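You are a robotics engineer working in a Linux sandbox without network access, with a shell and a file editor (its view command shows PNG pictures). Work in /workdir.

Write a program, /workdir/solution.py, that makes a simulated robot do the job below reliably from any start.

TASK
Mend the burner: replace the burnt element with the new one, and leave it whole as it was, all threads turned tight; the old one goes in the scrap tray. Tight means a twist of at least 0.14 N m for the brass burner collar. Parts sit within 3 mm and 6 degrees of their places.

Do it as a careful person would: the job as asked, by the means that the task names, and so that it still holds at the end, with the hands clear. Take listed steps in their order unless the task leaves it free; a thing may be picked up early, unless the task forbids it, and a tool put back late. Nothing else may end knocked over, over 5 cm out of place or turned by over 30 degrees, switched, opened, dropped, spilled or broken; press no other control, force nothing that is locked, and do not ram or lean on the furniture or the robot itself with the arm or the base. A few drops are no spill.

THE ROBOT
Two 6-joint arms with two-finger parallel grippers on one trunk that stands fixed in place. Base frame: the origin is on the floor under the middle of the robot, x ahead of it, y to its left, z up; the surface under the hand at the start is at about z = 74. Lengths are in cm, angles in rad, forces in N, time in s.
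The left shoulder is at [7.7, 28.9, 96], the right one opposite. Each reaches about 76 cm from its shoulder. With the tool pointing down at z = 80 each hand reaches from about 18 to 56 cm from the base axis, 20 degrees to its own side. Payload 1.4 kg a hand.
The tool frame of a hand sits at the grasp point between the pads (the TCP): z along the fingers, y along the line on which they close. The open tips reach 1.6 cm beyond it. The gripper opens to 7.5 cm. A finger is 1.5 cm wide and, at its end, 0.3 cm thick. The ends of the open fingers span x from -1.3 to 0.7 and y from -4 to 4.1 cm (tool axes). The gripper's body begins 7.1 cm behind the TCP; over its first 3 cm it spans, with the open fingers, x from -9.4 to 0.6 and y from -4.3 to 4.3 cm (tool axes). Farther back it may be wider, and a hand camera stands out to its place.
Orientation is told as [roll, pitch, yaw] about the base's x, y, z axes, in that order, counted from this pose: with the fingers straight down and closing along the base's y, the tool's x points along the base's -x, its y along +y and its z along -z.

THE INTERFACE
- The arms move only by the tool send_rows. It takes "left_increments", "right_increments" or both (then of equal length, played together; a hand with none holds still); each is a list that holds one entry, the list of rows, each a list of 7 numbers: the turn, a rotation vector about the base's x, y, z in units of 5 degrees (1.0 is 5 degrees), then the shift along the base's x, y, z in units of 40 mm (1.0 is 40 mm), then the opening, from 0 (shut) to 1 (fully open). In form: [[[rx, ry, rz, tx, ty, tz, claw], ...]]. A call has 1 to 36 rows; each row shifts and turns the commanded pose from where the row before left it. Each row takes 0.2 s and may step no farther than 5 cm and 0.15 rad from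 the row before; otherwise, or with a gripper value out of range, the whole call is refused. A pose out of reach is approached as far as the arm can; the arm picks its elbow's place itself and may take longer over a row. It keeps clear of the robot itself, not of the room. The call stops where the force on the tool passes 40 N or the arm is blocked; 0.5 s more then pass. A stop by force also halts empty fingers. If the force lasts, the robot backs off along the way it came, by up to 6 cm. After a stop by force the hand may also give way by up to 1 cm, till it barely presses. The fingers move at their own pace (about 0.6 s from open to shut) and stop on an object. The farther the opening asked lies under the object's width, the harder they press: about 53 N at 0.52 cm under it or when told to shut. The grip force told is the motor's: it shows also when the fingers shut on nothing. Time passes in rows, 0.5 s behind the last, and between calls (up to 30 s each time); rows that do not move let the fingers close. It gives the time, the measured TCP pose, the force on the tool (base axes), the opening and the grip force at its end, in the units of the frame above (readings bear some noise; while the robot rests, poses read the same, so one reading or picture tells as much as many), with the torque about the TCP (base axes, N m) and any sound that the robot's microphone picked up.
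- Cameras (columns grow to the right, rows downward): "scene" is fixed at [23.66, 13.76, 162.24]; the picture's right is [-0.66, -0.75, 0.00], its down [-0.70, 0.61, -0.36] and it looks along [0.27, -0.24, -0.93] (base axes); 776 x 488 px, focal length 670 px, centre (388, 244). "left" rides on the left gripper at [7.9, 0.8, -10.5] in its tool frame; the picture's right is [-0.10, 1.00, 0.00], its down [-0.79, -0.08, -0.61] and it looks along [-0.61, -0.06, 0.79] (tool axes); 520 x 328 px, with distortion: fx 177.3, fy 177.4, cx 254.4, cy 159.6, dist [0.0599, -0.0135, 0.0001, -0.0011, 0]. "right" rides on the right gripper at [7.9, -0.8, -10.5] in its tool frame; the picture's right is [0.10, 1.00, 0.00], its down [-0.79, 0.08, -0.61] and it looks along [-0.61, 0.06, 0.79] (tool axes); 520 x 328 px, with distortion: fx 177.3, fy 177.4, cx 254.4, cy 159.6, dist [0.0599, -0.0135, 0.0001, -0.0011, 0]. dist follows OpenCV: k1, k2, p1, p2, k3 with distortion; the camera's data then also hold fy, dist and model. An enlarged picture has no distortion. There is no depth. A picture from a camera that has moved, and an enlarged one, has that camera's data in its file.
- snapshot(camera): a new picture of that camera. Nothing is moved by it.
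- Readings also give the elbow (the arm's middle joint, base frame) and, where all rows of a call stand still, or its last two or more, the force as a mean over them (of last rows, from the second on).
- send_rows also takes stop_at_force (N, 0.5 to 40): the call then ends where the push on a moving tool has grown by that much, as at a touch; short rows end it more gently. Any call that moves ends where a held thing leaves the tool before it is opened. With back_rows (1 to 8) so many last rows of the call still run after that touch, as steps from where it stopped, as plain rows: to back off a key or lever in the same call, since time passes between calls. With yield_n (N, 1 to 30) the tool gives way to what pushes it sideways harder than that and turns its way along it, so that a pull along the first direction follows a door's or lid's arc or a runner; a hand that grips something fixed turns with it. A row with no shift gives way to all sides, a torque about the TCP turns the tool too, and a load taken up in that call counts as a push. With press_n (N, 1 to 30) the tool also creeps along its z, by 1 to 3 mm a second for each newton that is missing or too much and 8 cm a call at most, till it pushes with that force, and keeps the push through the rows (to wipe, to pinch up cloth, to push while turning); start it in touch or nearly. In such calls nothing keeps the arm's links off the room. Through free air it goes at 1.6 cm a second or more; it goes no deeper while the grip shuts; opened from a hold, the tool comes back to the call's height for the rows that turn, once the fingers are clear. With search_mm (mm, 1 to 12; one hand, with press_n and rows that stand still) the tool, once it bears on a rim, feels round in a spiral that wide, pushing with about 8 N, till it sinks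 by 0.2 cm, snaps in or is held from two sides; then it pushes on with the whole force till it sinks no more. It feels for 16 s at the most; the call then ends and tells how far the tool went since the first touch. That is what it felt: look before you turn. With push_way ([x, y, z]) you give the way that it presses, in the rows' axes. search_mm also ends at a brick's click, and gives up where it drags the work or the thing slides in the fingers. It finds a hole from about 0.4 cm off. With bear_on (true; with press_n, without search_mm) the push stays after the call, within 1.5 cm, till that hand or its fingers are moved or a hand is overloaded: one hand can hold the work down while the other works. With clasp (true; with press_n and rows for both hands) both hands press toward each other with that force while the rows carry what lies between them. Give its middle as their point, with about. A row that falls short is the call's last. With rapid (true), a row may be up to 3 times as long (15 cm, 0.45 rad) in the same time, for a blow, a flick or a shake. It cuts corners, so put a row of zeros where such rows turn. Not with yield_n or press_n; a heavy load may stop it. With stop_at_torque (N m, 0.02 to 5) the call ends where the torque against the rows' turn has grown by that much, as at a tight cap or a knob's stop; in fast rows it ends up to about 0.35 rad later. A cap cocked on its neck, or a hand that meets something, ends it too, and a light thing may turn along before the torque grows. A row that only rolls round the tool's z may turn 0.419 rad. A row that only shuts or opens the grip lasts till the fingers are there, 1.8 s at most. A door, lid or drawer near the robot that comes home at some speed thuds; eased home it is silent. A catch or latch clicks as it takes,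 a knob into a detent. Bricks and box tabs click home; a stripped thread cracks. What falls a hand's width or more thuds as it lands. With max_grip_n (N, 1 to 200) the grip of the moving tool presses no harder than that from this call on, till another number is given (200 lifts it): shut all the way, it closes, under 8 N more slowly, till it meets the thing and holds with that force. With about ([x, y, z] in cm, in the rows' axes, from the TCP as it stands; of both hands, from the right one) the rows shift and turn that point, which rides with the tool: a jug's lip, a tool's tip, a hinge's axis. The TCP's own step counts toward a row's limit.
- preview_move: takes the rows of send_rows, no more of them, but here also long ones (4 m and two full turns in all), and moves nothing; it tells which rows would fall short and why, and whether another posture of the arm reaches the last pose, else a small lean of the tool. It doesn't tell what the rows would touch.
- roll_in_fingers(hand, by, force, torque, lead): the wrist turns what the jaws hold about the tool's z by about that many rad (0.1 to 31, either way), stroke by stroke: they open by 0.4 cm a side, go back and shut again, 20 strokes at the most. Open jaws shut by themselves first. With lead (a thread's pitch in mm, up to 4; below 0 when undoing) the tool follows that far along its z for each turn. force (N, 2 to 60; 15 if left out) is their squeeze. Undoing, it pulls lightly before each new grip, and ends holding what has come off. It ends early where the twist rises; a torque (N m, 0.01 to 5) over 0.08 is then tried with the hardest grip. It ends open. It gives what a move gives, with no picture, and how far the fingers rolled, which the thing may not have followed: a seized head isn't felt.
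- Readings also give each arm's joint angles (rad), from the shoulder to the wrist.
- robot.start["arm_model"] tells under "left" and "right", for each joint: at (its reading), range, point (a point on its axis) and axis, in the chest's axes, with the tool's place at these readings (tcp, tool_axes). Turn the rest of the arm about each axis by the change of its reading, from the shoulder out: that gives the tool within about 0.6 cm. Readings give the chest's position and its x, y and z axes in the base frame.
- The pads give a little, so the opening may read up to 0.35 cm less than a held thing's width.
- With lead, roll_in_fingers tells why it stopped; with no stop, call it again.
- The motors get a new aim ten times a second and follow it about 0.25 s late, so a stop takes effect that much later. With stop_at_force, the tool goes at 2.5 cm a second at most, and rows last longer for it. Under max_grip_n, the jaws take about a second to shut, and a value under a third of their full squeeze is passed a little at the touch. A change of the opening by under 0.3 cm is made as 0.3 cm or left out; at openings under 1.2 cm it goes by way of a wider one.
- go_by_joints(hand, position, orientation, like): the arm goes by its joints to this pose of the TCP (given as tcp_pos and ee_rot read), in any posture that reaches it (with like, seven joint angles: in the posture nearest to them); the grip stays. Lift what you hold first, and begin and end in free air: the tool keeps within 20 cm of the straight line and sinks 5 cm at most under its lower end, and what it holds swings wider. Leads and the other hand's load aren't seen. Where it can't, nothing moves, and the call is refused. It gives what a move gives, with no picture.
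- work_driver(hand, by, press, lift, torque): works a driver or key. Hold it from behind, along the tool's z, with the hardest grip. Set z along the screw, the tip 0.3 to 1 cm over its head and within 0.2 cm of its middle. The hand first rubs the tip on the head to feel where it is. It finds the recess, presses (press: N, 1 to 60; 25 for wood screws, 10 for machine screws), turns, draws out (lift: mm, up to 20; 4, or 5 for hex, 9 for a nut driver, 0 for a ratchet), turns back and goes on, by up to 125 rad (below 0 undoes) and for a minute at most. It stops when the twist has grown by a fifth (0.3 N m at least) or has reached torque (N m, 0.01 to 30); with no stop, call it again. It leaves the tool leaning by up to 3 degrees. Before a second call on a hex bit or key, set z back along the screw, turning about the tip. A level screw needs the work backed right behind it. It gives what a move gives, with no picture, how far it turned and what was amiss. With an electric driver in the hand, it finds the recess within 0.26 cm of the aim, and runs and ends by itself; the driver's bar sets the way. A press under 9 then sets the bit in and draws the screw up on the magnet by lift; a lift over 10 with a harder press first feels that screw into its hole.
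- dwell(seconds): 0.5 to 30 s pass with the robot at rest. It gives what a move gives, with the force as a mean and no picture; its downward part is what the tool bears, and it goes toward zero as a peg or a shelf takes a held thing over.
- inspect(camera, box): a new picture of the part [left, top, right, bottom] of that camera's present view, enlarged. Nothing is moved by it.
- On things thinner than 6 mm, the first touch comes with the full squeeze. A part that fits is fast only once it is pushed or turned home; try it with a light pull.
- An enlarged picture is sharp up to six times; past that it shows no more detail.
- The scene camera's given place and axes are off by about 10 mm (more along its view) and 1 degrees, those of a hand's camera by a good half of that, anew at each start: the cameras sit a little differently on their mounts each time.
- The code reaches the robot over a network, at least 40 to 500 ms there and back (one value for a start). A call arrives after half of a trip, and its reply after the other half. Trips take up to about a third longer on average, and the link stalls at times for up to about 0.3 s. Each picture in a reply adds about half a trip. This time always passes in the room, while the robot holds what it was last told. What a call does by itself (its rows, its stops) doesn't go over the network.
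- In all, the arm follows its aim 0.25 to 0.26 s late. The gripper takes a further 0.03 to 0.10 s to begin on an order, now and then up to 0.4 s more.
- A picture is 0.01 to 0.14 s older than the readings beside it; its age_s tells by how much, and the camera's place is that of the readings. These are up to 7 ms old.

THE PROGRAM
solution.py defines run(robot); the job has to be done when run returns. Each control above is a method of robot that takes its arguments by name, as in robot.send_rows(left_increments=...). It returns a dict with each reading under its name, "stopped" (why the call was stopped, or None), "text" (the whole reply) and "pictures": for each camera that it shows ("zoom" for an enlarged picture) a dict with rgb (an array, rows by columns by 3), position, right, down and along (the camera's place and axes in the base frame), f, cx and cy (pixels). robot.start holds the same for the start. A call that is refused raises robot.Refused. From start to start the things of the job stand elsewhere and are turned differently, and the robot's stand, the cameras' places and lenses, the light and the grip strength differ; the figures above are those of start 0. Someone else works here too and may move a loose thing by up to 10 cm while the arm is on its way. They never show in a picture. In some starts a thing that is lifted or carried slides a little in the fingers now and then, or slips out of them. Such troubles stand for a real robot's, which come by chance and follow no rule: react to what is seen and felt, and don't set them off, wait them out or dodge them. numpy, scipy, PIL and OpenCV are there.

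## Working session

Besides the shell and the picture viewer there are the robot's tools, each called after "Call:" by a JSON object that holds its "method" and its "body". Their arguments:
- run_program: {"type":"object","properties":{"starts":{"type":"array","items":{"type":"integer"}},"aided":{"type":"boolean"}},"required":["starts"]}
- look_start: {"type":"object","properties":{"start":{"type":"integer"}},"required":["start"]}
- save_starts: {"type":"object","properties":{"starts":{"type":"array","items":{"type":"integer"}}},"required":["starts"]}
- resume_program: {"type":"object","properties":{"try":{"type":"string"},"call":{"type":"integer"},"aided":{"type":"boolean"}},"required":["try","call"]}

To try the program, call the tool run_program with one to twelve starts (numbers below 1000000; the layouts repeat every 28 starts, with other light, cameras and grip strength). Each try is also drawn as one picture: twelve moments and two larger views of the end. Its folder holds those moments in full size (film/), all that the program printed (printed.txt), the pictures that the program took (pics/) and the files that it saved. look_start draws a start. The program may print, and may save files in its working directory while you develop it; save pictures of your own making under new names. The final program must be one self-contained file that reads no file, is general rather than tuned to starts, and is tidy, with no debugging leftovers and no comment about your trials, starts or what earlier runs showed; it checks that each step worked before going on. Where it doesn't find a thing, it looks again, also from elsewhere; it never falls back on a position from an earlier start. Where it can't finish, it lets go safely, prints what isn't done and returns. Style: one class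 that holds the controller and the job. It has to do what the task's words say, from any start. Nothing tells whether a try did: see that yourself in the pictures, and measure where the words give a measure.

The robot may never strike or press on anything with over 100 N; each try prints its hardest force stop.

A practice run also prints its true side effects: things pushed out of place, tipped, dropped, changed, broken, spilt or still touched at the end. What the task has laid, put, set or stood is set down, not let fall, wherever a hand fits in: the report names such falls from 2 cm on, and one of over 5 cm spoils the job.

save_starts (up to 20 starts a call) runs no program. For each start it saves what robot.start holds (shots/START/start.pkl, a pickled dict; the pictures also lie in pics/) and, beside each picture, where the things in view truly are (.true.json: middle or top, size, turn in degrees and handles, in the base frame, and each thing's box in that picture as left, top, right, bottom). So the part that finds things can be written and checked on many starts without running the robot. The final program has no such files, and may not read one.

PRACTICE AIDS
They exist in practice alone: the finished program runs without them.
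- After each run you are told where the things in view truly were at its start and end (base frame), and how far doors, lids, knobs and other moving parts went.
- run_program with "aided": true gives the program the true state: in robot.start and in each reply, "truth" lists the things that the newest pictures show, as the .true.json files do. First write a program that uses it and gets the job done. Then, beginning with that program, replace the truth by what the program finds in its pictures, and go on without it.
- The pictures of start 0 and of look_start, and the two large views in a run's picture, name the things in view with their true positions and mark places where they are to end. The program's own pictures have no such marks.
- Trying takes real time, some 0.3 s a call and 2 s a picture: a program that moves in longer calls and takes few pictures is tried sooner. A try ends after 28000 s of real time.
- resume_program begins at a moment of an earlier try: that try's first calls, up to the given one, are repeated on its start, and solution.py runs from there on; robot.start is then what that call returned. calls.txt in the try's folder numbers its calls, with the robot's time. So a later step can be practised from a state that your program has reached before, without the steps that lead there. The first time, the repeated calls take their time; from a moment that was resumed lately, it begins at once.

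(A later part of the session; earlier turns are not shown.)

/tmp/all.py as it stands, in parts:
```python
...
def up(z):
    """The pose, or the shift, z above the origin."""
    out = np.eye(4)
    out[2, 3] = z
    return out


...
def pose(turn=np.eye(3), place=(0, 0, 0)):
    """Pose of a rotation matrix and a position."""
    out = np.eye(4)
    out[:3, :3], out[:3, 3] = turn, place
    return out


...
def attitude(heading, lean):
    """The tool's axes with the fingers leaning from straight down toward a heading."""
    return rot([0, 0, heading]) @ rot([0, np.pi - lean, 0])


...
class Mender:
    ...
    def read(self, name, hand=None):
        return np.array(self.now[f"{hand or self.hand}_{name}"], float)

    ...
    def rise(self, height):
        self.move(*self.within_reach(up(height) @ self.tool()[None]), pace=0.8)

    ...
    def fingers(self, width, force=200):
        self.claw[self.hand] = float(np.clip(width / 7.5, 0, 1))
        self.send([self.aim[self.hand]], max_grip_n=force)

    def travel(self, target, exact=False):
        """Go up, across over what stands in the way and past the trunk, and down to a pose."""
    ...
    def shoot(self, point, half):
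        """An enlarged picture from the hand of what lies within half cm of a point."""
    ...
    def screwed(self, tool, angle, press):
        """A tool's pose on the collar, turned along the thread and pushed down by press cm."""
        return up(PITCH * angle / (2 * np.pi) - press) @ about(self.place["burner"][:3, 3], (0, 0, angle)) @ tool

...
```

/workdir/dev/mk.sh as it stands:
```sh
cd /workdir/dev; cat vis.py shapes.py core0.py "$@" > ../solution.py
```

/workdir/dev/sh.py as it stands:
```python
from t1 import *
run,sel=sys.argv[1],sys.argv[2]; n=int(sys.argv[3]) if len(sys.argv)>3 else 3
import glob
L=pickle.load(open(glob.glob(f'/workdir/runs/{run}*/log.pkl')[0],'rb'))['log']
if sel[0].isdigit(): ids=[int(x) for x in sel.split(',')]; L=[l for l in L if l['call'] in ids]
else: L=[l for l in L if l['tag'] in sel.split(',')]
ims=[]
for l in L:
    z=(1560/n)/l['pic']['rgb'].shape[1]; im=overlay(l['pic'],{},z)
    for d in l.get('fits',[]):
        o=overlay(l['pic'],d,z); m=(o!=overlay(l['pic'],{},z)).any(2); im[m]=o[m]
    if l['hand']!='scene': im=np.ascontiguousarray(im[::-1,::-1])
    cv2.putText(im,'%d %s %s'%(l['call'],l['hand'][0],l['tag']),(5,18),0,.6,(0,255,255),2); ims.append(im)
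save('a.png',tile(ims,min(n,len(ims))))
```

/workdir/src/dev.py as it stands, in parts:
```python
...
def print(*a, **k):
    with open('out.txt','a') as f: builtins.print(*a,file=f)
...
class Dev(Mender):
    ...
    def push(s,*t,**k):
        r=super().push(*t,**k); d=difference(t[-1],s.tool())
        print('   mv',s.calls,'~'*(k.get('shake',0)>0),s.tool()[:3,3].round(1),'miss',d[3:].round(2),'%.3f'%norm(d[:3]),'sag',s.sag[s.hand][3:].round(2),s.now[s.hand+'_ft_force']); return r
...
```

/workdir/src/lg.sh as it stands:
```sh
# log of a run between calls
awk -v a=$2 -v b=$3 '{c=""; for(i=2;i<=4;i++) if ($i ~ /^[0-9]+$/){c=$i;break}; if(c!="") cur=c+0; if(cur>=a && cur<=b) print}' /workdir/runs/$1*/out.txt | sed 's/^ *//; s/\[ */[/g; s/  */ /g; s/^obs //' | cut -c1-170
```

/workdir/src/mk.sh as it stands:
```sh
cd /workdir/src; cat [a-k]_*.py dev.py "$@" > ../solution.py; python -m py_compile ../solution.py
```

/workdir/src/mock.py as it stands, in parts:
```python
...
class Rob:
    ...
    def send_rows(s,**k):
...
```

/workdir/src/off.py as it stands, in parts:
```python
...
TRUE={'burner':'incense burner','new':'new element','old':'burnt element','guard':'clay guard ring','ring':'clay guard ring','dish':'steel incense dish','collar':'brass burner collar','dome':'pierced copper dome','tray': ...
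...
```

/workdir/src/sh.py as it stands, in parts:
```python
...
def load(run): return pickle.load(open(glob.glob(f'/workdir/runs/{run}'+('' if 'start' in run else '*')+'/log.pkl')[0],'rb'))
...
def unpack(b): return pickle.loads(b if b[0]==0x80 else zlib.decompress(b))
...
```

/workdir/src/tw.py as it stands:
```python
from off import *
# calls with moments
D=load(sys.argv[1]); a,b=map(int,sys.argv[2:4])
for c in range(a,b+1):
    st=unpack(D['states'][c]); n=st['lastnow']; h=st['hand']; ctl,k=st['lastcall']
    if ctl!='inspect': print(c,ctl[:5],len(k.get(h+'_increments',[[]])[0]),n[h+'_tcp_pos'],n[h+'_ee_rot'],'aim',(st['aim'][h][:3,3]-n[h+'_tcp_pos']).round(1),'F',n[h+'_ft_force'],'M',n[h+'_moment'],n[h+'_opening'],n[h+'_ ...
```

```bash
cd /workdir/runs && for d in 02[679]*; do grep -A2 '^>try_pull' $d/out.txt | grep -v '^--' | sed 's/\[ */[/g; s/  */ /g; s/ \]/]/g' | awk -v d=$d '/^>/{printf "%s %s z%s F%s: ", substr(d,2,2) substr(d,10), $2,$7,$11; next}{n=split($0,a,"miss "); split(a[2],b,"]"); m=split($0,c," "); printf "%s] F%s  ", b[1], c[m]; k++; if(k%2==0) print ""}'; done; cd ../src; python tw.py 029_start25 126 141 | cut -c1-170;  python tw.py 029_start25 150 212 | grep -v ' 7\.[45]' | cut -c1-170
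```

```text
2614 126 z82.84] F0.37]: [0.23 0.13 0.38] F-1.3]  [0.14 0.18 0.42] F-3.1]  
262 114 z82.82] F-0.02]: [0.2 0.04 0.29] F-1.6]  [0.3 0.17 0.56] F-2.0]  
2637 139 z83.02] F0.59]: [0.26 -0.12 0.53] F-1.3]  [0.36 -0.17 0.81] F-1.9]  
270 125 z82.76] F-0.05]: [0.06 0.01 0.34] F-1.2]  [0.05 0.05 0.63] F-2.5]  
2710 121 z82.85] F0.13]: [0.17 0.08 0.35] F-0.9]  [0.24 0.09 0.63] F-1.4]  
2711 124 z82.9] F-0.14]: [0.26 0.19 0.36] F-1.2]  [0.3 0.07 0.53] F-1.9]  
2712 120 z82.97] F-0.19]: [0.2 0.12 0.57] F-2.6]  [0.25 0.11 0.42] F-2.5]  
2713 115 z82.91] F0.11]: [0.11 0.04 0.35] F-1.0]  [0.14 0.04 0.33] F-2.5]  
274 122 z82.84] F-0.21]: [0.25 0.08 0.52] F-1.5]  [0.39 0.16 0.58] F-2.4]  
275 114 z82.69] F0.24]: [0.24 0.1 0.32] F-1.3]  [0.14 0.14 0.32] F-2.2]  
276 128 z82.99] F-0.14]: [0.18 0.25 0.45] F-1.2]  [0.22 0.07 0.55] F-3.4]  
277 120 z82.88] F0.24]: [0.13 0.07 0.38] F-1.2]  [0.14 0.08 0.79] F-2.1]  
278 121 z82.8] F-0.03]: [-0.05 -0.01 1.08] F-2.2]  [-0.05 0. 0.12] F2.1]  
278 143 z82.82] F-0.21]: [0.19 0.07 0.53] F-1.0]  [0.13 0.15 0.44] F-1.1]  
2913 115 z82.9] F0.23]: [0.23 0.04 0.48] F-1.9]  [0.1 0.12 0.31] F-2.2]  
2915 122 z82.89] F0.08]: [0.24 0.1 0.3] F-0.4]  [0.31 0.04 0.49] F-2.1]  
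2916 247 z82.73] F-0.3]: [0.19 0.19 0.21] F-2.0]  [0.1 0.06 0.2] F-3.0]  
2917 134 z82.5] F0.42]: [0.31 0.08 0.68] F-1.5]  [0.18 0.05 0.71] F-2.2]  
2918 147 z82.95] F0.25]: [0.27 -0.1 0.73] F-2.0]  [0.19 -0.09 0.34] F-1.1]  
2919 129 z82.86] F0.04]: [0.22 0.09 0.31] F-1.2]  [0.26 0.11 0.35] F-3.4]  
2921 128 z82.93] F0.09]: [0.2 0.08 0.38] F-0.9]  [0.09 0.06 0.57] F-2.1]  
2925 128 z82.99] F0.37]: [0.21 0.06 0.63] F-1.8]  [-0.03 -0.08 0.12] F0.9]  
2925 220 z82.95] F-0.15]: [0.3 0.06 0.35] F-1.6]  [0.27 0.04 0.65] F-2.5]  
297 116 z82.96] F-0.02]: [0.07 0.05 0.34] F-1.7]  [0.24 0.09 0.43] F-2.4]  
298 114 z82.98] F0.52]: [-0.1 -0.05 0.83] F-1.7]  [-0.08 -0.08 -0.14] F1.9]  
298 138 z82.81] F-0.06]: [0.29 0.17 0.58] F-2.4]  [0.12 0.11 0.47] F-0.9]  
126 send_ 10 [45.43, -10.21, 82.79] [0.001, -0.242, 0.49] aim [ 0.1  0.1 -0.1] F [0.2, -0.1, -0.3] M [0.02, 0.0, 0.02] 7.49 0.0 
128 send_ 2 [45.52, -10.17, 82.87] [0.001, -0.244, 0.49] aim [ 0.   0.  -0.2] F [0.1, -0.8, 0.2] M [0.02, 0.05, -0.03] 5.8 33.5 
129 send_ 11 [45.21, -10.27, 83.16] [0.002, -0.227, 0.491] aim [0.3 0.1 0.5] F [0.8, -0.5, -1.8] M [-0.03, 0.01, -0.04] 5.8 33.6 
130 send_ 2 [45.46, -10.13, 82.67] [-0.002, -0.242, 0.492] aim [ 0.  -0.1 -0.1] F [-5.6, -2.5, 0.9] M [0.11, -0.05, 0.01] 5.77 31.8 
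131 send_ 2 [45.5, -10.16, 82.71] [-0.002, -0.244, 0.492] aim [ 0.  -0.1 -0.2] F [-0.6, -0.5, -0.5] M [-0.01, 0.04, -0.01] 7.46 0.1 
132 send_ 9 [45.65, -10.02, 88.8] [-0.003, -0.244, 0.494] aim [ 0.  -0.1  0.1] F [-4.5, -3.5, -1.7] M [0.01, 0.01, 0.02] 7.46 0.1 
133 send_ 13 [45.58, -9.98, 89.82] [-0.012, -0.243, -0.677] aim [-0.1  0.  -0.1] F [-2.3, -1.3, -0.7] M [0.02, -0.02, 0.02] 7.46 0.0 
134 send_ 10 [45.34, -9.95, 89.87] [-0.011, -0.236, -0.677] aim [ 0.  0. -0.] F [-0.1, -0.4, -0.2] M [0.0, 0.01, 0.01] 7.46 0.0 
136 send_ 18 [45.43, -10.08, 82.77] [-0.007, -0.244, -0.68] aim [-0.1  0.1 -0. ] F [0.8, 1.0, -0.4] M [0.02, 0.02, -0.04] 7.46 0.1 
138 send_ 2 [45.37, -10.17, 82.88] [-0.012, -0.243, -0.679] aim [-0.   0.2 -0.1] F [2.2, 1.6, 1.5] M [-0.14, 0.12, -0.04] 5.77 33.5 
139 send_ 20 [45.7, -10.92, 82.54] [0.007, -0.244, 1.637] aim [-0.1  0.5  0.2] F [-2.0, -3.0, 0.1] M [0.13, -0.38, -0.13] 5.86 32.8 
140 send_ 2 [45.65, -10.54, 82.63] [0.007, -0.258, 1.651] aim [-0.   0.2  0.1] F [-3.3, -1.3, 1.5] M [-0.02, -0.03, -0.06] 7.45 0.1 
141 send_ 10 [45.38, -10.41, 82.62] [-0.004, -0.244, 0.49] aim [-0.   0.1  0.1] F [0.1, 0.3, 0.3] M [-0.02, 0.01, 0.01] 7.45 0.1 
158 send_ 2 [45.48, -10.97, 82.77] [-0.011, -0.237, -0.705] aim [-0.  -0.1 -0.1] F [-1.0, 0.0, -0.7] M [-0.15, -0.01, 0.01] 5.86 33.1 
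159 send_ 20 [45.89, -11.83, 82.74] [0.0, -0.236, 1.592] aim [-0.1  0.6 -0.1] F [3.0, 0.0, -1.0] M [-0.06, -0.03, -0.36] 5.77 32.6 
176 send_ 2 [45.59, -11.71, 82.52] [-0.003, -0.236, -0.719] aim [-0.1 -0.2 -0.1] F [-4.3, -1.6, 0.4] M [0.19, -0.16, 0.03] 5.8 32.9 
177 send_ 20 [46.22, -12.41, 82.54] [0.003, -0.251, 1.579] aim [-0.2  0.1 -0.1] F [-1.2, 0.2, -1.0] M [-0.05, -0.1, -0.41] 5.8 33.6 
192 send_ 2 [45.98, -12.27, 82.73] [-0.01, -0.237, -0.735] aim [-0.  -0.1 -0.1] F [-1.0, -1.0, 0.3] M [0.09, -0.1, 0.0] 5.83 32.4 
193 send_ 20 [46.55, -13.26, 82.7] [0.006, -0.234, 1.571] aim [-0.2  0.5 -0.1] F [-6.9, -2.5, 0.0] M [0.15, -0.38, -0.26] 5.84 32.5 
208 send_ 2 [46.31, -13.26, 82.83] [-0.012, -0.244, -0.752] aim [-0.1 -0.  -0.2] F [-2.2, -1.2, -0.1] M [0.03, -0.04, 0.01] 5.86 32.6 
209 send_ 20 [46.65, -13.58, 82.82] [0.005, -0.265, 1.58] aim [ 0.1 -0.2 -0.2] F [-7.3, -2.5, -0.9] M [0.02, -0.05, 0.01] 5.86 32.7 
```

```bash
cd /workdir/src && python - <<'E'
from off import *
D=load('029_start25')
for l in D['log']:
    if 117<l['call']<215 and l.get('name')=='burner':
        t=l['truth']; print(l['call'],*['%s %s t%d y%d'%(n[:2],t[TRUE[n]]['centre'],t[TRUE[n]]['tilt'],t[TRUE[n]]['yaw']) for n in('burner','collar','dish') if TRUE[n] in t],(t[TRUE['collar']]['yaw']-t[TRUE['burner']]['yaw'])%360) if l['call'] in (123,127,135,142,162,180,196,207,212) else 0
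E
python tw.py 029_start7 349 360 | cut -c1-170; sh lg.sh 029_start8 384 398 | cut -c1-220;  sh lg.sh 029_start8 440 452 | cut -c1-150; sh lg.sh 029_start16 499 558 | grep -v 'burner 0'| cut -c1-130 | grep -v '^mv'
```

```text
123 bu [45.5, -10.3, 77.1] t0 y-52 co [45.5, -10.3, 82.5] t0 y80 di [45.5, -10.3, 82.4] t0 y-52 132.0
127 bu [45.5, -10.3, 77.1] t0 y-52 co [45.5, -10.3, 82.5] t0 y80 di [45.5, -10.3, 82.4] t0 y-52 132.0
135 bu [45.5, -10.3, 77.1] t0 y-52 co [45.5, -10.3, 82.5] t0 y84 di [45.5, -10.2, 82.4] t0 y-52 136.0
142 bu [45.6, -11.2, 77.1] t0 y69 co [45.6, -11.2, 82.5] t0 y-153 di [45.6, -11.1, 82.4] t0 y68 138.0
162 bu [45.8, -12.0, 77.1] t0 y-173 co [45.8, -12.0, 82.5] t0 y-34 di [45.8, -12.1, 82.4] t0 y-174 139.0
180 bu [46.2, -12.5, 77.1] t0 y-41 co [46.2, -12.5, 82.5] t0 y97 di [46.2, -12.4, 82.4] t0 y-42 138.0
196 bu [46.5, -13.5, 77.1] t0 y91 co [46.5, -13.4, 82.5] t0 y-131 di [46.4, -13.5, 82.4] t0 y89 138.0
207 bu [46.5, -13.5, 77.1] t0 y91 co [46.5, -13.4, 82.5] t0 y-131 di [46.4, -13.5, 82.4] t0 y89 138.0
212 bu [46.5, -13.5, 77.1] t0 y91 co [46.5, -13.5, 82.5] t0 y3 di [46.4, -13.5, 82.4] t0 y89 272.0
349 send_ 2 [46.18, -11.06, 81.8] [0.04, -0.244, 1.225] aim [-0.1 -0.4 -1.3] F [-0.5, 0.8, 4.3] M [-0.06, -0.14, 0.04] 5.78 30.1 
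350 send_ 2 [46.14, -11.03, 81.8] [0.038, -0.248, 1.124] aim [-0.  -0.5 -1.3] F [-1.3, -0.8, 4.1] M [0.02, 0.22, 0.02] 5.78 29.9 
351 send_ 2 [46.16, -11.03, 81.78] [0.038, -0.246, 1.037] aim [-0.1 -0.4 -1.2] F [0.8, 0.3, 4.7] M [-0.07, -0.29, 0.13] 5.78 30.2 
352 send_ 2 [46.19, -10.98, 81.78] [0.037, -0.243, 0.943] aim [-0.2 -0.4 -1.2] F [0.1, 0.9, 2.5] M [0.05, -0.16, 0.15] 5.78 30.6 
353 send_ 2 [46.19, -10.93, 81.79] [0.035, -0.244, 0.847] aim [-0.2 -0.4 -1.3] F [2.8, 1.8, 5.5] M [0.06, 0.22, 0.25] 5.78 30.0 
354 send_ 2 [46.21, -10.94, 81.75] [0.036, -0.243, 0.81] aim [-0.2 -0.4 -1.6] F [2.3, 0.3, 8.0] M [0.11, -0.17, 0.22] 5.78 30.4 
355 send_ 2 [46.18, -10.92, 81.75] [0.035, -0.246, 0.764] aim [-0.2 -0.3 -2. ] F [4.1, 2.2, 10.0] M [-0.02, 0.24, 0.27] 5.78 30.2 
356 send_ 2 [46.13, -10.79, 81.68] [0.032, -0.255, 0.73] aim [-0.1 -0.5 -2.4] F [-3.1, -2.8, 9.3] M [0.21, 0.04, 0.19] 5.78 30.4 
357 dwell 0 [46.13, -10.79, 81.68] [0.032, -0.255, 0.73] aim [-0.1 -0.5 -2.4] F [-1.7, -3.0, 9.2] M [0.23, 0.02, 0.22] 5.78 30.4 
358 send_ 2 [46.15, -10.68, 80.72] [0.038, -0.26, 0.717] aim [-0.  -0.3 -0.2] F [0.1, 0.5, -0.1] M [0.04, 0.03, 0.0] 7.47 0.1 STOP
359 send_ 2 [46.15, -10.68, 80.71] [0.038, -0.258, 0.717] aim [-0.  -0.3 -0.2] F [0.5, 0.5, 0.2] M [0.0, 0.03, 0.04] 7.47 0.1 
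360 send_ 9 [46.22, -10.62, 86.61] [0.036, -0.257, 0.719] aim [ 0.  -0.4  0.3] F [4.6, 1.6, -0.7] M [0.04, -0.02, -0.01] 7.47 0.1 
mv 384 [47.6 -7.9 82.1] miss [-0.04 -0.04 -1.97] 0.022 sag [-0.19 -0.52 -0.53] [0.4, -0.9, 9.1]
mv 387 [47.9 -8.1 82.2] miss [-0.1 0.09 -0.04] 0.004 sag [-0.19 -0.52 -0.53] [-2.3, -1.0, 0.5]
388 burner 0.98 [47.81 -7.72 74.01] t0.1 y8 true [47.6, -9.1, 77.1] t0 y-83 err [0.22 1.38 0.01]
389 collar S 0.78 [47.79 -7.7 79.22] t0.2 y8 true [47.6, -9.1, 81.7] t0 y51 err [0.18 1.41 0.07]
>twist_home 389 701.1 r [47.9 -8.11 82.23] F [-2.3, -1.0, 0.5] M [0.02, -0.01, -0.03] op 7.45 0.2
mv 391 [47.8 -8.1 82. ] miss [0.05 -0.02 -0.8 ] 0.032 sag [-0.21 -0.5 -0.54] [3.3, 2.1, 6.3]
mv 392 [47.8 -8. 82. ] miss [0.02 -0.1 -1.17] 0.029 sag [-0.21 -0.5 -0.54] [-3.4, -0.8, 5.2]
mv 393 [47.8 -8. 81.9] miss [0.01 -0.1 -1.48] 0.020 sag [-0.21 -0.5 -0.54] [-0.1, -0.8, 8.1]
mv 394 [47.8 -8. 81.9] miss [-0.01 -0.09 -1.88] 0.052 sag [-0.21 -0.5 -0.54] [0.5, 0.6, 9.6]
!! 396 None ["right hand out of reach, approached as far as the arm can: row 1 (row 1: the arm can't take that pose from this posture; short by 0.0 cm and 0.052 rad)"]
Trying again: the hand was stopped (out of reach).
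>back_off 396 710.4 r [47.78 -7.94 81.99] F [2.27, 0.75, 0.06] M [0.0, 0.03, 0.03] op 7.47 0.1
mv 398 [47.7 -8.4 85.6] miss [0.09 0.48 2.38] 0.008 sag [-0.21 -0.5 -0.54] [1.6, -0.4, -0.3]
>tighten 398 713.9 r [47.68 -8.42 85.62] F [1.6, -0.4, -0.3] M [0.03, 0.02, -0.01] op 7.47 0.1
mv 440 [47.4 -8. 82.1] miss [0.03 0.15 0.07] 0.002 sag [0.09 0.44 6.35] [-0.5, -0.6, 0.0]
441 burner 0.80 [47.82 -7.77 74.01] t0.1 y9 true [47.6, -9.2, 77.1] t0 y-83 err [0.23 1.43 0.01]
442 collar S 0.85 [47.87 -7.73 79.2 ] t0.5 y8 true [47.6, -9.2, 81.7] t0 y51 err [0.29 1.47 0.05]
mv 443 [47.4 -7.9 87.1] miss [0.02 -0.07 -0.02] 0.005 sag [0.1 0.47 6.36] [-0.4, -0.7, 0.0]
>take dome burner 443 784.7 r [47.37 -7.9 87.08] F [-0.4, -0.7, 0.0] M [0.04, -0.01, 0.02] op 7.51 0.0
mv 444 [35.9 -0.5 89.8] miss [-0.01 -0.08 -0.02] 0.008 sag [0.11 0.45 6.36] [0.8, 1.0, -0.1]
mv 445 ~ [36. -0.6 85.1] miss [-0.07 -0.04 -0.11] 0.003 sag [0.1 0.41 6.35] [0.7, 0.2, -0.2]
446 dome 0.00 FAIL [36.25 -0.24 74.18] t0.8 y30 true [31.0, 6.5, 76.9] t0 y-67 err [5.24 -6.78 0.18]
Trying again: the dome is not where it was.
>back_off 446 790.6 r [35.99 -0.58 85.12] F [0.7, 0.2, -0.2] M [0.01, 0.01, 0.01] op 3.33 0.1
mv 448 [36. -0.7 91.1] miss [0.02 0.07 0.06] 0.004 sag [0.04 0.37 6.25] [0.9, -0.2, -0.5]
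>find dome 448 794.5 r [35.97 -0.66 91.06] F [0.9, -0.2, -0.5] M [0.01, -0.01, -0.01] op 3.33 0.1
mv 449 [30.6 -5.9 100. ] miss [-0.02 0.09 -0.02] 0.008 sag [0.04 0.4 6.27] [0.0, -0.1, -0.7]
>take dome burner 451 797.0 r [30.57 -5.94 100.02] F [0.0, -0.1, -0.7] M [0.02, -0.05, 0.05] op 3.33 0.1
mv 452 [30.4 7.4 85.3] miss [0.01 -0.07 -0.02] 0.003 sag [0.03 0.43 6.26] [-1.5, -1.8, -0.3]
499 collar S 0.78 [30.01 -14.22 79.26] t0.1 y46 true [29.9, -14.5, 81.8] t0 y-111 err [0.12 0.27 0.01]
>twist_home 499 979.2 r [30.02 -14.55 82.35] F [-0.9, -1.2, -1.1] M [0.0, -0.01, -0.01] op 7.46 0.0
529 collar S 0.78 [30.02 -14.24 79.17] t0.2 y46 true [29.9, -14.5, 81.7] t0 y115 err [0.12 0.25 0.02]
>twist_home 529 1015.7 r [29.95 -14.47 82.27] F [1.6, 0.9, -0.8] M [0.02, 0.0, 0.01] op 7.46 0.0
539 collar S 0.78 [30.02 -14.22 79.16] t0.2 y46 true [29.9, -14.5, 81.7] t0 y103 err [0.13 0.28 0.01]
>twist_home 539 1026.8 r [30.13 -14.42 82.22] F [0.9, -0.2, -0.2] M [-0.01, 0.01, -0.02] op 7.49 0.1
549 collar S 0.85 [30.26 -14.46 79.19] t0.2 y45 true [29.9, -14.5, 81.7] t0 y100 err [0.37 0.04 0.04]
>take dome burner 550 1042.6 r [30.05 -14.56 87.25] F [-0.2, 1.1, -0.9] M [-0.03, 0.0, 0.02] op 7.46 0.1
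553 dome 0.11 FAIL [30.75 -1.64 74.27] t1.0 y75 true [35.6, 1.3, 76.9] t0 y-13 err [-4.88 -2.98 0.27]
Trying again: the dome is not where it was.
>back_off 553 1048.5 r [30.37 -2.04 85.18] F [-1.0, 0.2, 0.8] M [-0.02, 0.04, -0.03] op 3.38 0.0
>find dome 555 1052.6 r [30.36 -1.94 91.2 ] F [0.8, -0.3, -0.3] M [0.03, 0.02, 0.05] op 3.38 0.0
>take dome burner 558 1054.7 r [28.08 -4.88 99.96] F [-0.6, -1.1, -1.1] M [0.02, -0.04, 0.01] op 3.38 0.0
```

```bash
cd /workdir/src && python tw.py 029_start8 383 398 | cut -c1-170; python - <<'E'
from off import *
D=load('029_start8')
for c in (386,394,396,398,412):
    st=unpack(D['states'][c]); print(c,st['lastnow']['right_joint angles'],np.round(st['lastcall'][1]['right_increments'][0],2)[:2].tolist())
print(np.array(D['arms']['right']['range']).T)
E
grep -rh "out of reach" ../runs/0[012]*/*.txt | cut -c1-330 | sort | uniq | shuf -n 5
```

```text
383 send_ 2 [47.78, -9.45, 81.91] [0.01, -0.243, 0.921] aim [-0.3 -0.7 -2.5] F [2.0, -0.4, 8.0] M [0.28, 0.33, 0.22] 5.85 32.7 
384 send_ 2 [47.75, -9.42, 81.89] [0.01, -0.241, 0.882] aim [-0.4 -0.7 -2.8] F [0.4, -0.9, 9.1] M [0.11, 0.11, 0.26] 5.85 32.4 
385 dwell 0 [47.75, -9.42, 81.89] [0.01, -0.241, 0.882] aim [-0.4 -0.7 -2.8] F [0.1, -0.2, 9.4] M [0.06, 0.08, 0.21] 5.85 32.4 
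386 send_ 2 [47.76, -9.52, 80.59] [0.01, -0.227, 0.864] aim [-0.4 -0.6 -1.5] F [2.1, -0.1, 6.6] M [0.23, 0.2, 0.14] 7.45 0.1 
387 send_ 10 [48.06, -9.46, 81.99] [0.026, -0.26, 1.669] aim [-0.3 -0.4 -0.7] F [-2.3, -1.0, 0.5] M [0.02, -0.01, -0.03] 7.45 0.2 
390 send_ 2 [47.98, -9.45, 81.92] [0.03, -0.26, 1.669] aim [-0.2 -0.4 -0.6] F [0.6, 0.6, 0.4] M [0.06, -0.17, -0.01] 5.85 32.1 
391 send_ 2 [47.97, -9.45, 81.79] [0.025, -0.26, 1.602] aim [-0.2 -0.7 -1.7] F [3.3, 2.1, 6.3] M [0.0, 0.07, 0.38] 5.83 31.9 
392 send_ 2 [47.99, -9.39, 81.76] [0.023, -0.258, 1.559] aim [-0.3 -0.8 -2.1] F [-3.4, -0.8, 5.2] M [-0.06, 0.3, 0.25] 5.81 29.8 
393 send_ 2 [47.99, -9.4, 81.67] [0.019, -0.259, 1.51] aim [-0.3 -0.8 -2.4] F [-0.1, -0.8, 8.1] M [-0.02, 0.22, 0.32] 5.78 28.3 
394 send_ 2 [47.99, -9.41, 81.66] [0.017, -0.255, 1.503] aim [-0.3 -0.8 -2.8] F [0.5, 0.6, 9.6] M [0.01, 0.21, 0.57] 5.78 28.3 
395 dwell 0 [47.99, -9.41, 81.66] [0.017, -0.255, 1.503] aim [-0.3 -0.8 -2.8] F [2.0, -0.4, 9.5] M [-0.01, 0.29, 0.54] 5.78 27.9 
396 send_ 2 [47.95, -9.32, 81.75] [0.018, -0.259, 1.513] aim [-0.2 -0.5 -0.5] F [0.9, -0.8, 0.7] M [0.0, 0.03, 0.03] 7.47 0.1 
397 send_ 2 [47.95, -9.32, 81.75] [0.018, -0.259, 1.513] aim [-0.2 -0.5 -0.5] F [1.5, 0.8, -0.3] M [-0.03, 0.03, 0.06] 7.47 0.0 
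398 send_ 9 [47.84, -9.8, 85.38] [0.019, -0.255, 1.506] aim [-0.  -0.   2.2] F [1.6, -0.4, -0.3] M [0.03, 0.02, -0.01] 7.47 0.1 
386 [0.457, 0.848, 0.0, 1.302, 0.787, 1.471, -0.398] [[0.0, 0.0, 0.0, 0.0, 0.0, 0.0, 1.0], [0.0, 0.0, 0.0, 0.0, 0.0, 0.0, 1.0]]
394 [0.454, 0.859, 0.0, 1.234, 0.935, 1.34, -1.038] [[-0.02, -0.0, -0.45, -0.01, -0.0, -0.1, 0.0], [0.0, 0.0, 0.0, 0.0, 0.0, 0.0, 0.0]]
396 [0.456, 0.857, 0.0, 1.234, 0.937, 1.337, -1.047] [[0.0, 0.0, 0.0, 0.0, 0.0, 0.0, 1.0], [0.0, 0.0, 0.0, 0.0, 0.0, 0.0, 1.0]]
398 [0.447, 0.808, 0.0, 1.173, 1.051, 1.34, -1.049] [[0.03, -0.06, 0.0, 0.02, 0.0, 0.28, 1.0], [-0.0, 0.0, 0.0, -0.0, -0.0, 0.19, 1.0]]
412 [0.459, 0.852, 0.0, 1.241, 0.929, 1.339, -1.047] [[0.0, 0.0, 0.0, 0.0, 0.0, 0.0, 1.0], [0.0, 0.0, 0.0, 0.0, 0.0, 0.0, 1.0]]
[[-2.58309 -1.53589  0.       0.03491 -1.53589  0.03491 -2.05949]
 [ 3.01942  2.05949  0.       3.05433  1.53589  3.10669  2.05949]]
  !! 174 None ['right hand out of reach, approached as far as the arm can: row 1 (row 1: joint 4 at its end (1 is at the shoulder); short by 0.2 cm and 0.105 rad)']
  !! 64 None ["right hand out of reach, approached as far as the arm can: row 13 (row 13: the arm can't take that pose from this posture; short by 0.7 cm and 0.07 rad)"]
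  !! 176 None ['right hand out of reach, approached as far as the arm can: row 1 (row 1: joint 4 at its end (1 is at the shoulder); short by 0.3 cm and 0.105 rad)']
  !! 179 None ['right hand out of reach, approached as far as the arm can: row 6 (row 6: joint 4 at its end (1 is at the shoulder); short by 0.6 cm and 0.0 rad)']
Trying again: the hand was stopped (out of reach).
```

```bash
cd /workdir/src && cat > x10.py <<'E'
RESUME=('029_start25',137)
def tr(b,tag):
    b.shoot(b.place['burner'][:3,3]+(0,0,4),8); t=b.tr
    print('T',tag,*['%s %s t%d y%d'%(n[:2],t[TRUE[n]]['centre'],t[TRUE[n]]['tilt'],t[TRUE[n]]['yaw']) for n in('burner','collar')],(t[TRUE['collar']]['yaw']-t[TRUE['burner']]['yaw'])%360,'F',b.read('ft_force'),'M',b.read('moment'))
def raw(b,row,n):
    r=b.robot.send_rows(right_increments=[[list(row)+[1.]]*n]); print('R',row,n,r['right_tcp_pos'],r['right_ee_rot'],[l[:260] for l in r['text'].split('\n') if 'reach' in l or 'stopped' in l])
def job(b):
    tool=b.tool(); b.fingers(0,35); tr(b,'grip')
    for a in np.arange(.1,.75,.1): b.push(b.screwed(tool,a,1.5),pace=3); tr(b,'%.1f'%a)
    tool=b.tool()
    for h in (0,1,1.5,2): b.push(up(h)@tool); tr(b,'up %.1f'%h)
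    b.push(tool); b.fingers(7.5); b.rise(8); b.travel(pose(attitude(0,.4),(45,-30,98)))
    raw(b,(0,0,0,0,0,0),1); raw(b,(0,0,0,.75,0,0),14); raw(b,(0,0,0,0,0,0),1); raw(b,(0,0,0,-.5,0,0),1); raw(b,(0,0,0,-1,0,0),4); raw(b,(0,0,0,-1,0,0),1)
    raw(b,(0,0,1.6,0,0,0),25); raw(b,(0,0,0,0,0,0),1); raw(b,(0,0,-1.6,0,0,0),10)
E
sh mk.sh x10.py
```

```text
(no output)
```

Call:
{"method": "resume_program", "body": {"try": "029_start25", "call": 137, "aided": true}}

```text
start 25: the program ran to its end; ended at 340 s after 37 calls; force stops 0; side effects: none; picture: runs/030_start25/film.png
truly, at the start (base frame, cm): incense burner middle [45.5, -10.2, 77.1], turned -53.0 degrees; new element middle [37.7, -49.1, 75.2], turned -48.0 degrees; pierced copper dome middle [45.5, -10.2, 86.5], turned -53.0 degrees; brass burner collar middle [45.5, -10.2, 81.7], turned -53.0 degrees; scrap tray top [47.3, 8.0, 74.4], turned -90.0 degrees; spares block middle [47.3, -36.5, 74.8], turned -90.0 degrees; scrap tray middle [47.3, 8.0, 75.1], turned -90.0 degrees; leaflet middle [71.3, -24.3, 87.3], turned -87.0 degrees; pink mailer right inner wall middle [43.1, 35.1, 74.1], turned to 0.0 degrees (shut 90.0, open 0.0); kohl pencil box middle [55.3, 27.5, 74.8], turned -93.0 degrees; pink mailer right wall top middle [43.1, 38.5, 74.1], turned to 0.0 degrees (shut 90.0, open 0.0)
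truly, at the end (base frame, cm): incense burner middle [45.4, -10.3, 77.1], turned -43.0 degrees; new element middle [37.7, -49.1, 75.2], turned -48.0 degrees; steel incense dish middle [45.2, -10.4, 82.4], turned -44.0 degrees; pierced copper dome middle [36.0, -1.8, 76.9], turned -30.0 degrees; brass burner collar middle [45.4, -10.3, 82.5], turned 95.0 degrees; scrap tray top [47.3, 8.0, 74.4], turned -90.0 degrees; spares block middle [47.3, -36.5, 74.8], turned -90.0 degrees; pink mailer right front ear middle [34.4, 43.0, 74.1], turned to -0.0 degrees (shut 90.0, open 0.0); pink mailer right inner wall middle [43.1, 35.1, 74.1], turned to 0.0 degrees (shut 90.0, open 0.0); pink mailer right wall top middle [43.1, 38.5, 74.1], turned to 0.0 degrees (shut 90.0, open 0.0); pink mailer right outer wall middle [43.1, 42.0, 74.1], turned to -0.0 degrees (shut 90.0, open 0.0); pink mailer front wall middle [34.3, 55.0, 74.1], turned to 0.0 degrees (shut 90.0, open 0.0); pink mailer right back ear middle [51.8, 43.0, 74.1], turned to 0.0 degrees (shut 90.0, open 0.0); kohl pencil box middle [55.3, 27.5, 74.8], turned -93.0 degrees; pink mailer middle [43.1, 55.0, 74.1], turned -90.0 degrees; leaflet middle [71.3, -24.3, 87.3], turned -87.0 degrees
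truly, parts that move: pink mailer right inner wall turns from 90 (shut) to 0 (open) degrees: 0 at the start, 0 to 0 on the way, 0 at the end; pink mailer right wall top turns from 90 (shut) to 0 (open) degrees: 0 at the start, 0 to 0 on the way, 0 at the end; pink mailer right front ear turns from 90 (shut) to 0 (open) degrees: -0 at the start, -0 to -0 on the way, -0 at the end; pink mailer right outer wall turns from 90 (shut) to 0 (open) degrees: -0 at the start, -0 to -0 on the way, -0 at the end; pink mailer front wall turns from 90 (shut) to 0 (open) degrees: 0 at the start, 0 to 0 on the way, 0 at the end; pink mailer right back ear turns from 90 (shut) to 0 (open) degrees: 0 at the start, 0 to 0 on the way, 0 at the end; pink mailer back wall turns from 90 (shut) to 0 (open) degrees: -0 at the start, -0 to -0 on the way, -0 at the end
```

```bash
cd /workdir/runs/030* && grep -v '^   ' out.txt | sed 's/\[ */[/g; s/  */ /g; s/ \]/]/g' | cut -c1-380
```

```text
T grip bu [45.5, -10.3, 77.1] t0 y-52 co [45.5, -10.3, 82.5] t0 y84 136.0 F [1.7 1.5 2.] M [-0.17 0.1 0.]
T 0.1 bu [45.5, -10.3, 77.1] t0 y-52 co [45.5, -10.3, 82.5] t0 y86 138.0 F [0.9 1.9 7.9] M [-0.3 0.29 -0.54]
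T 0.2 bu [45.5, -10.3, 77.1] t0 y-51 co [45.5, -10.3, 82.5] t0 y87 138.0 F [0. 0.8 8.2] M [-0.13 0.14 -0.7]
T 0.3 bu [45.5, -10.3, 77.1] t0 y-47 co [45.5, -10.3, 82.5] t0 y91 138.0 F [-4.4 -1. 6.3] M [-0.12 0.11 -0.77]
T 0.4 bu [45.4, -10.3, 77.1] t0 y-47 co [45.4, -10.3, 82.5] t0 y92 139.0 F [0.7 0. 6.] M [-0.16 0.09 -0.48]
T 0.5 bu [45.4, -10.3, 77.1] t0 y-47 co [45.4, -10.3, 82.5] t0 y92 139.0 F [2.5 1.8 6.4] M [-0.26 0.14 -0.19]
T 0.6 bu [45.4, -10.3, 77.1] t0 y-47 co [45.4, -10.3, 82.5] t0 y92 139.0 F [0.3 0.9 5.6] M [-0.23 0.13 -0.4]
T 0.7 bu [45.4, -10.3, 77.1] t0 y-43 co [45.4, -10.3, 82.5] t0 y96 139.0 F [-1.5 2.3 6.5] M [-0.22 0.04 -0.58]
T up 0.0 bu [45.4, -10.3, 77.1] t0 y-43 co [45.4, -10.3, 82.5] t0 y95 138.0 F [0.5 0.1 -0.2] M [-0.18 0.04 0.]
T up 1.0 bu [45.4, -10.3, 77.1] t0 y-43 co [45.4, -10.3, 82.6] t0 y95 138.0 F [0.8 -0.3 -2.8] M [0. 0.01 -0.02]
T up 1.5 bu [45.4, -10.3, 77.1] t0 y-43 co [45.2, -10.4, 83.5] t1 y96 139.0 F [0.9 -0.1 -2.7] M [0.03 -0.05 -0.02]
T up 2.0 bu [45.4, -10.3, 77.1] t0 y-43 co [45.1, -10.4, 83.8] t1 y96 139.0 F [0. 0.6 -3.] M [0. -0.03 0.02]
R (0, 0, 0, 0, 0, 0) 1 [45.16, -30.23, 98.01] [0.004, -0.394, 0.014] []
R (0, 0, 0, 0.75, 0, 0) 14 [58.0, -30.2, 98.32] [0.003, -0.409, 0.016] ["right hand out of reach, approached as far as the arm can: row 5 (row 5: the arm can't take that pose from this posture; short by 2.2 cm and 0.0 rad)"]
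R (0, 0, 0, 0, 0, 0) 1 [58.0, -30.21, 98.22] [0.003, -0.407, 0.016] []
R (0, 0, 0, -0.5, 0, 0) 1 [56.09, -30.23, 98.13] [0.003, -0.41, 0.016] []
R (0, 0, 0, -1, 0, 0) 4 [40.1, -30.03, 98.07] [0.003, -0.407, 0.016] []
R (0, 0, 0, -1, 0, 0) 1 [36.24, -30.28, 98.08] [0.003, -0.407, 0.016] []
R (0, 0, 1.6, 0, 0, 0) 25 [35.86, -30.14, 98.08] [-0.004, -0.405, 1.936] ['right hand out of reach, approached as far as the arm can: row 15 (row 15: joint 4, 6 at its end (1 is at the shoulder); short by 0.1 cm and 0.14 rad)']
R (0, 0, 0, 0, 0, 0) 1 [35.86, -30.14, 98.08] [-0.004, -0.405, 1.936] []
R (0, 0, -1.6, 0, 0, 0) 10 [35.95, -30.07, 98.05] [0.007, -0.405, 0.544] []
END calls 165 clock 324.5 real 73 cpu 1
```

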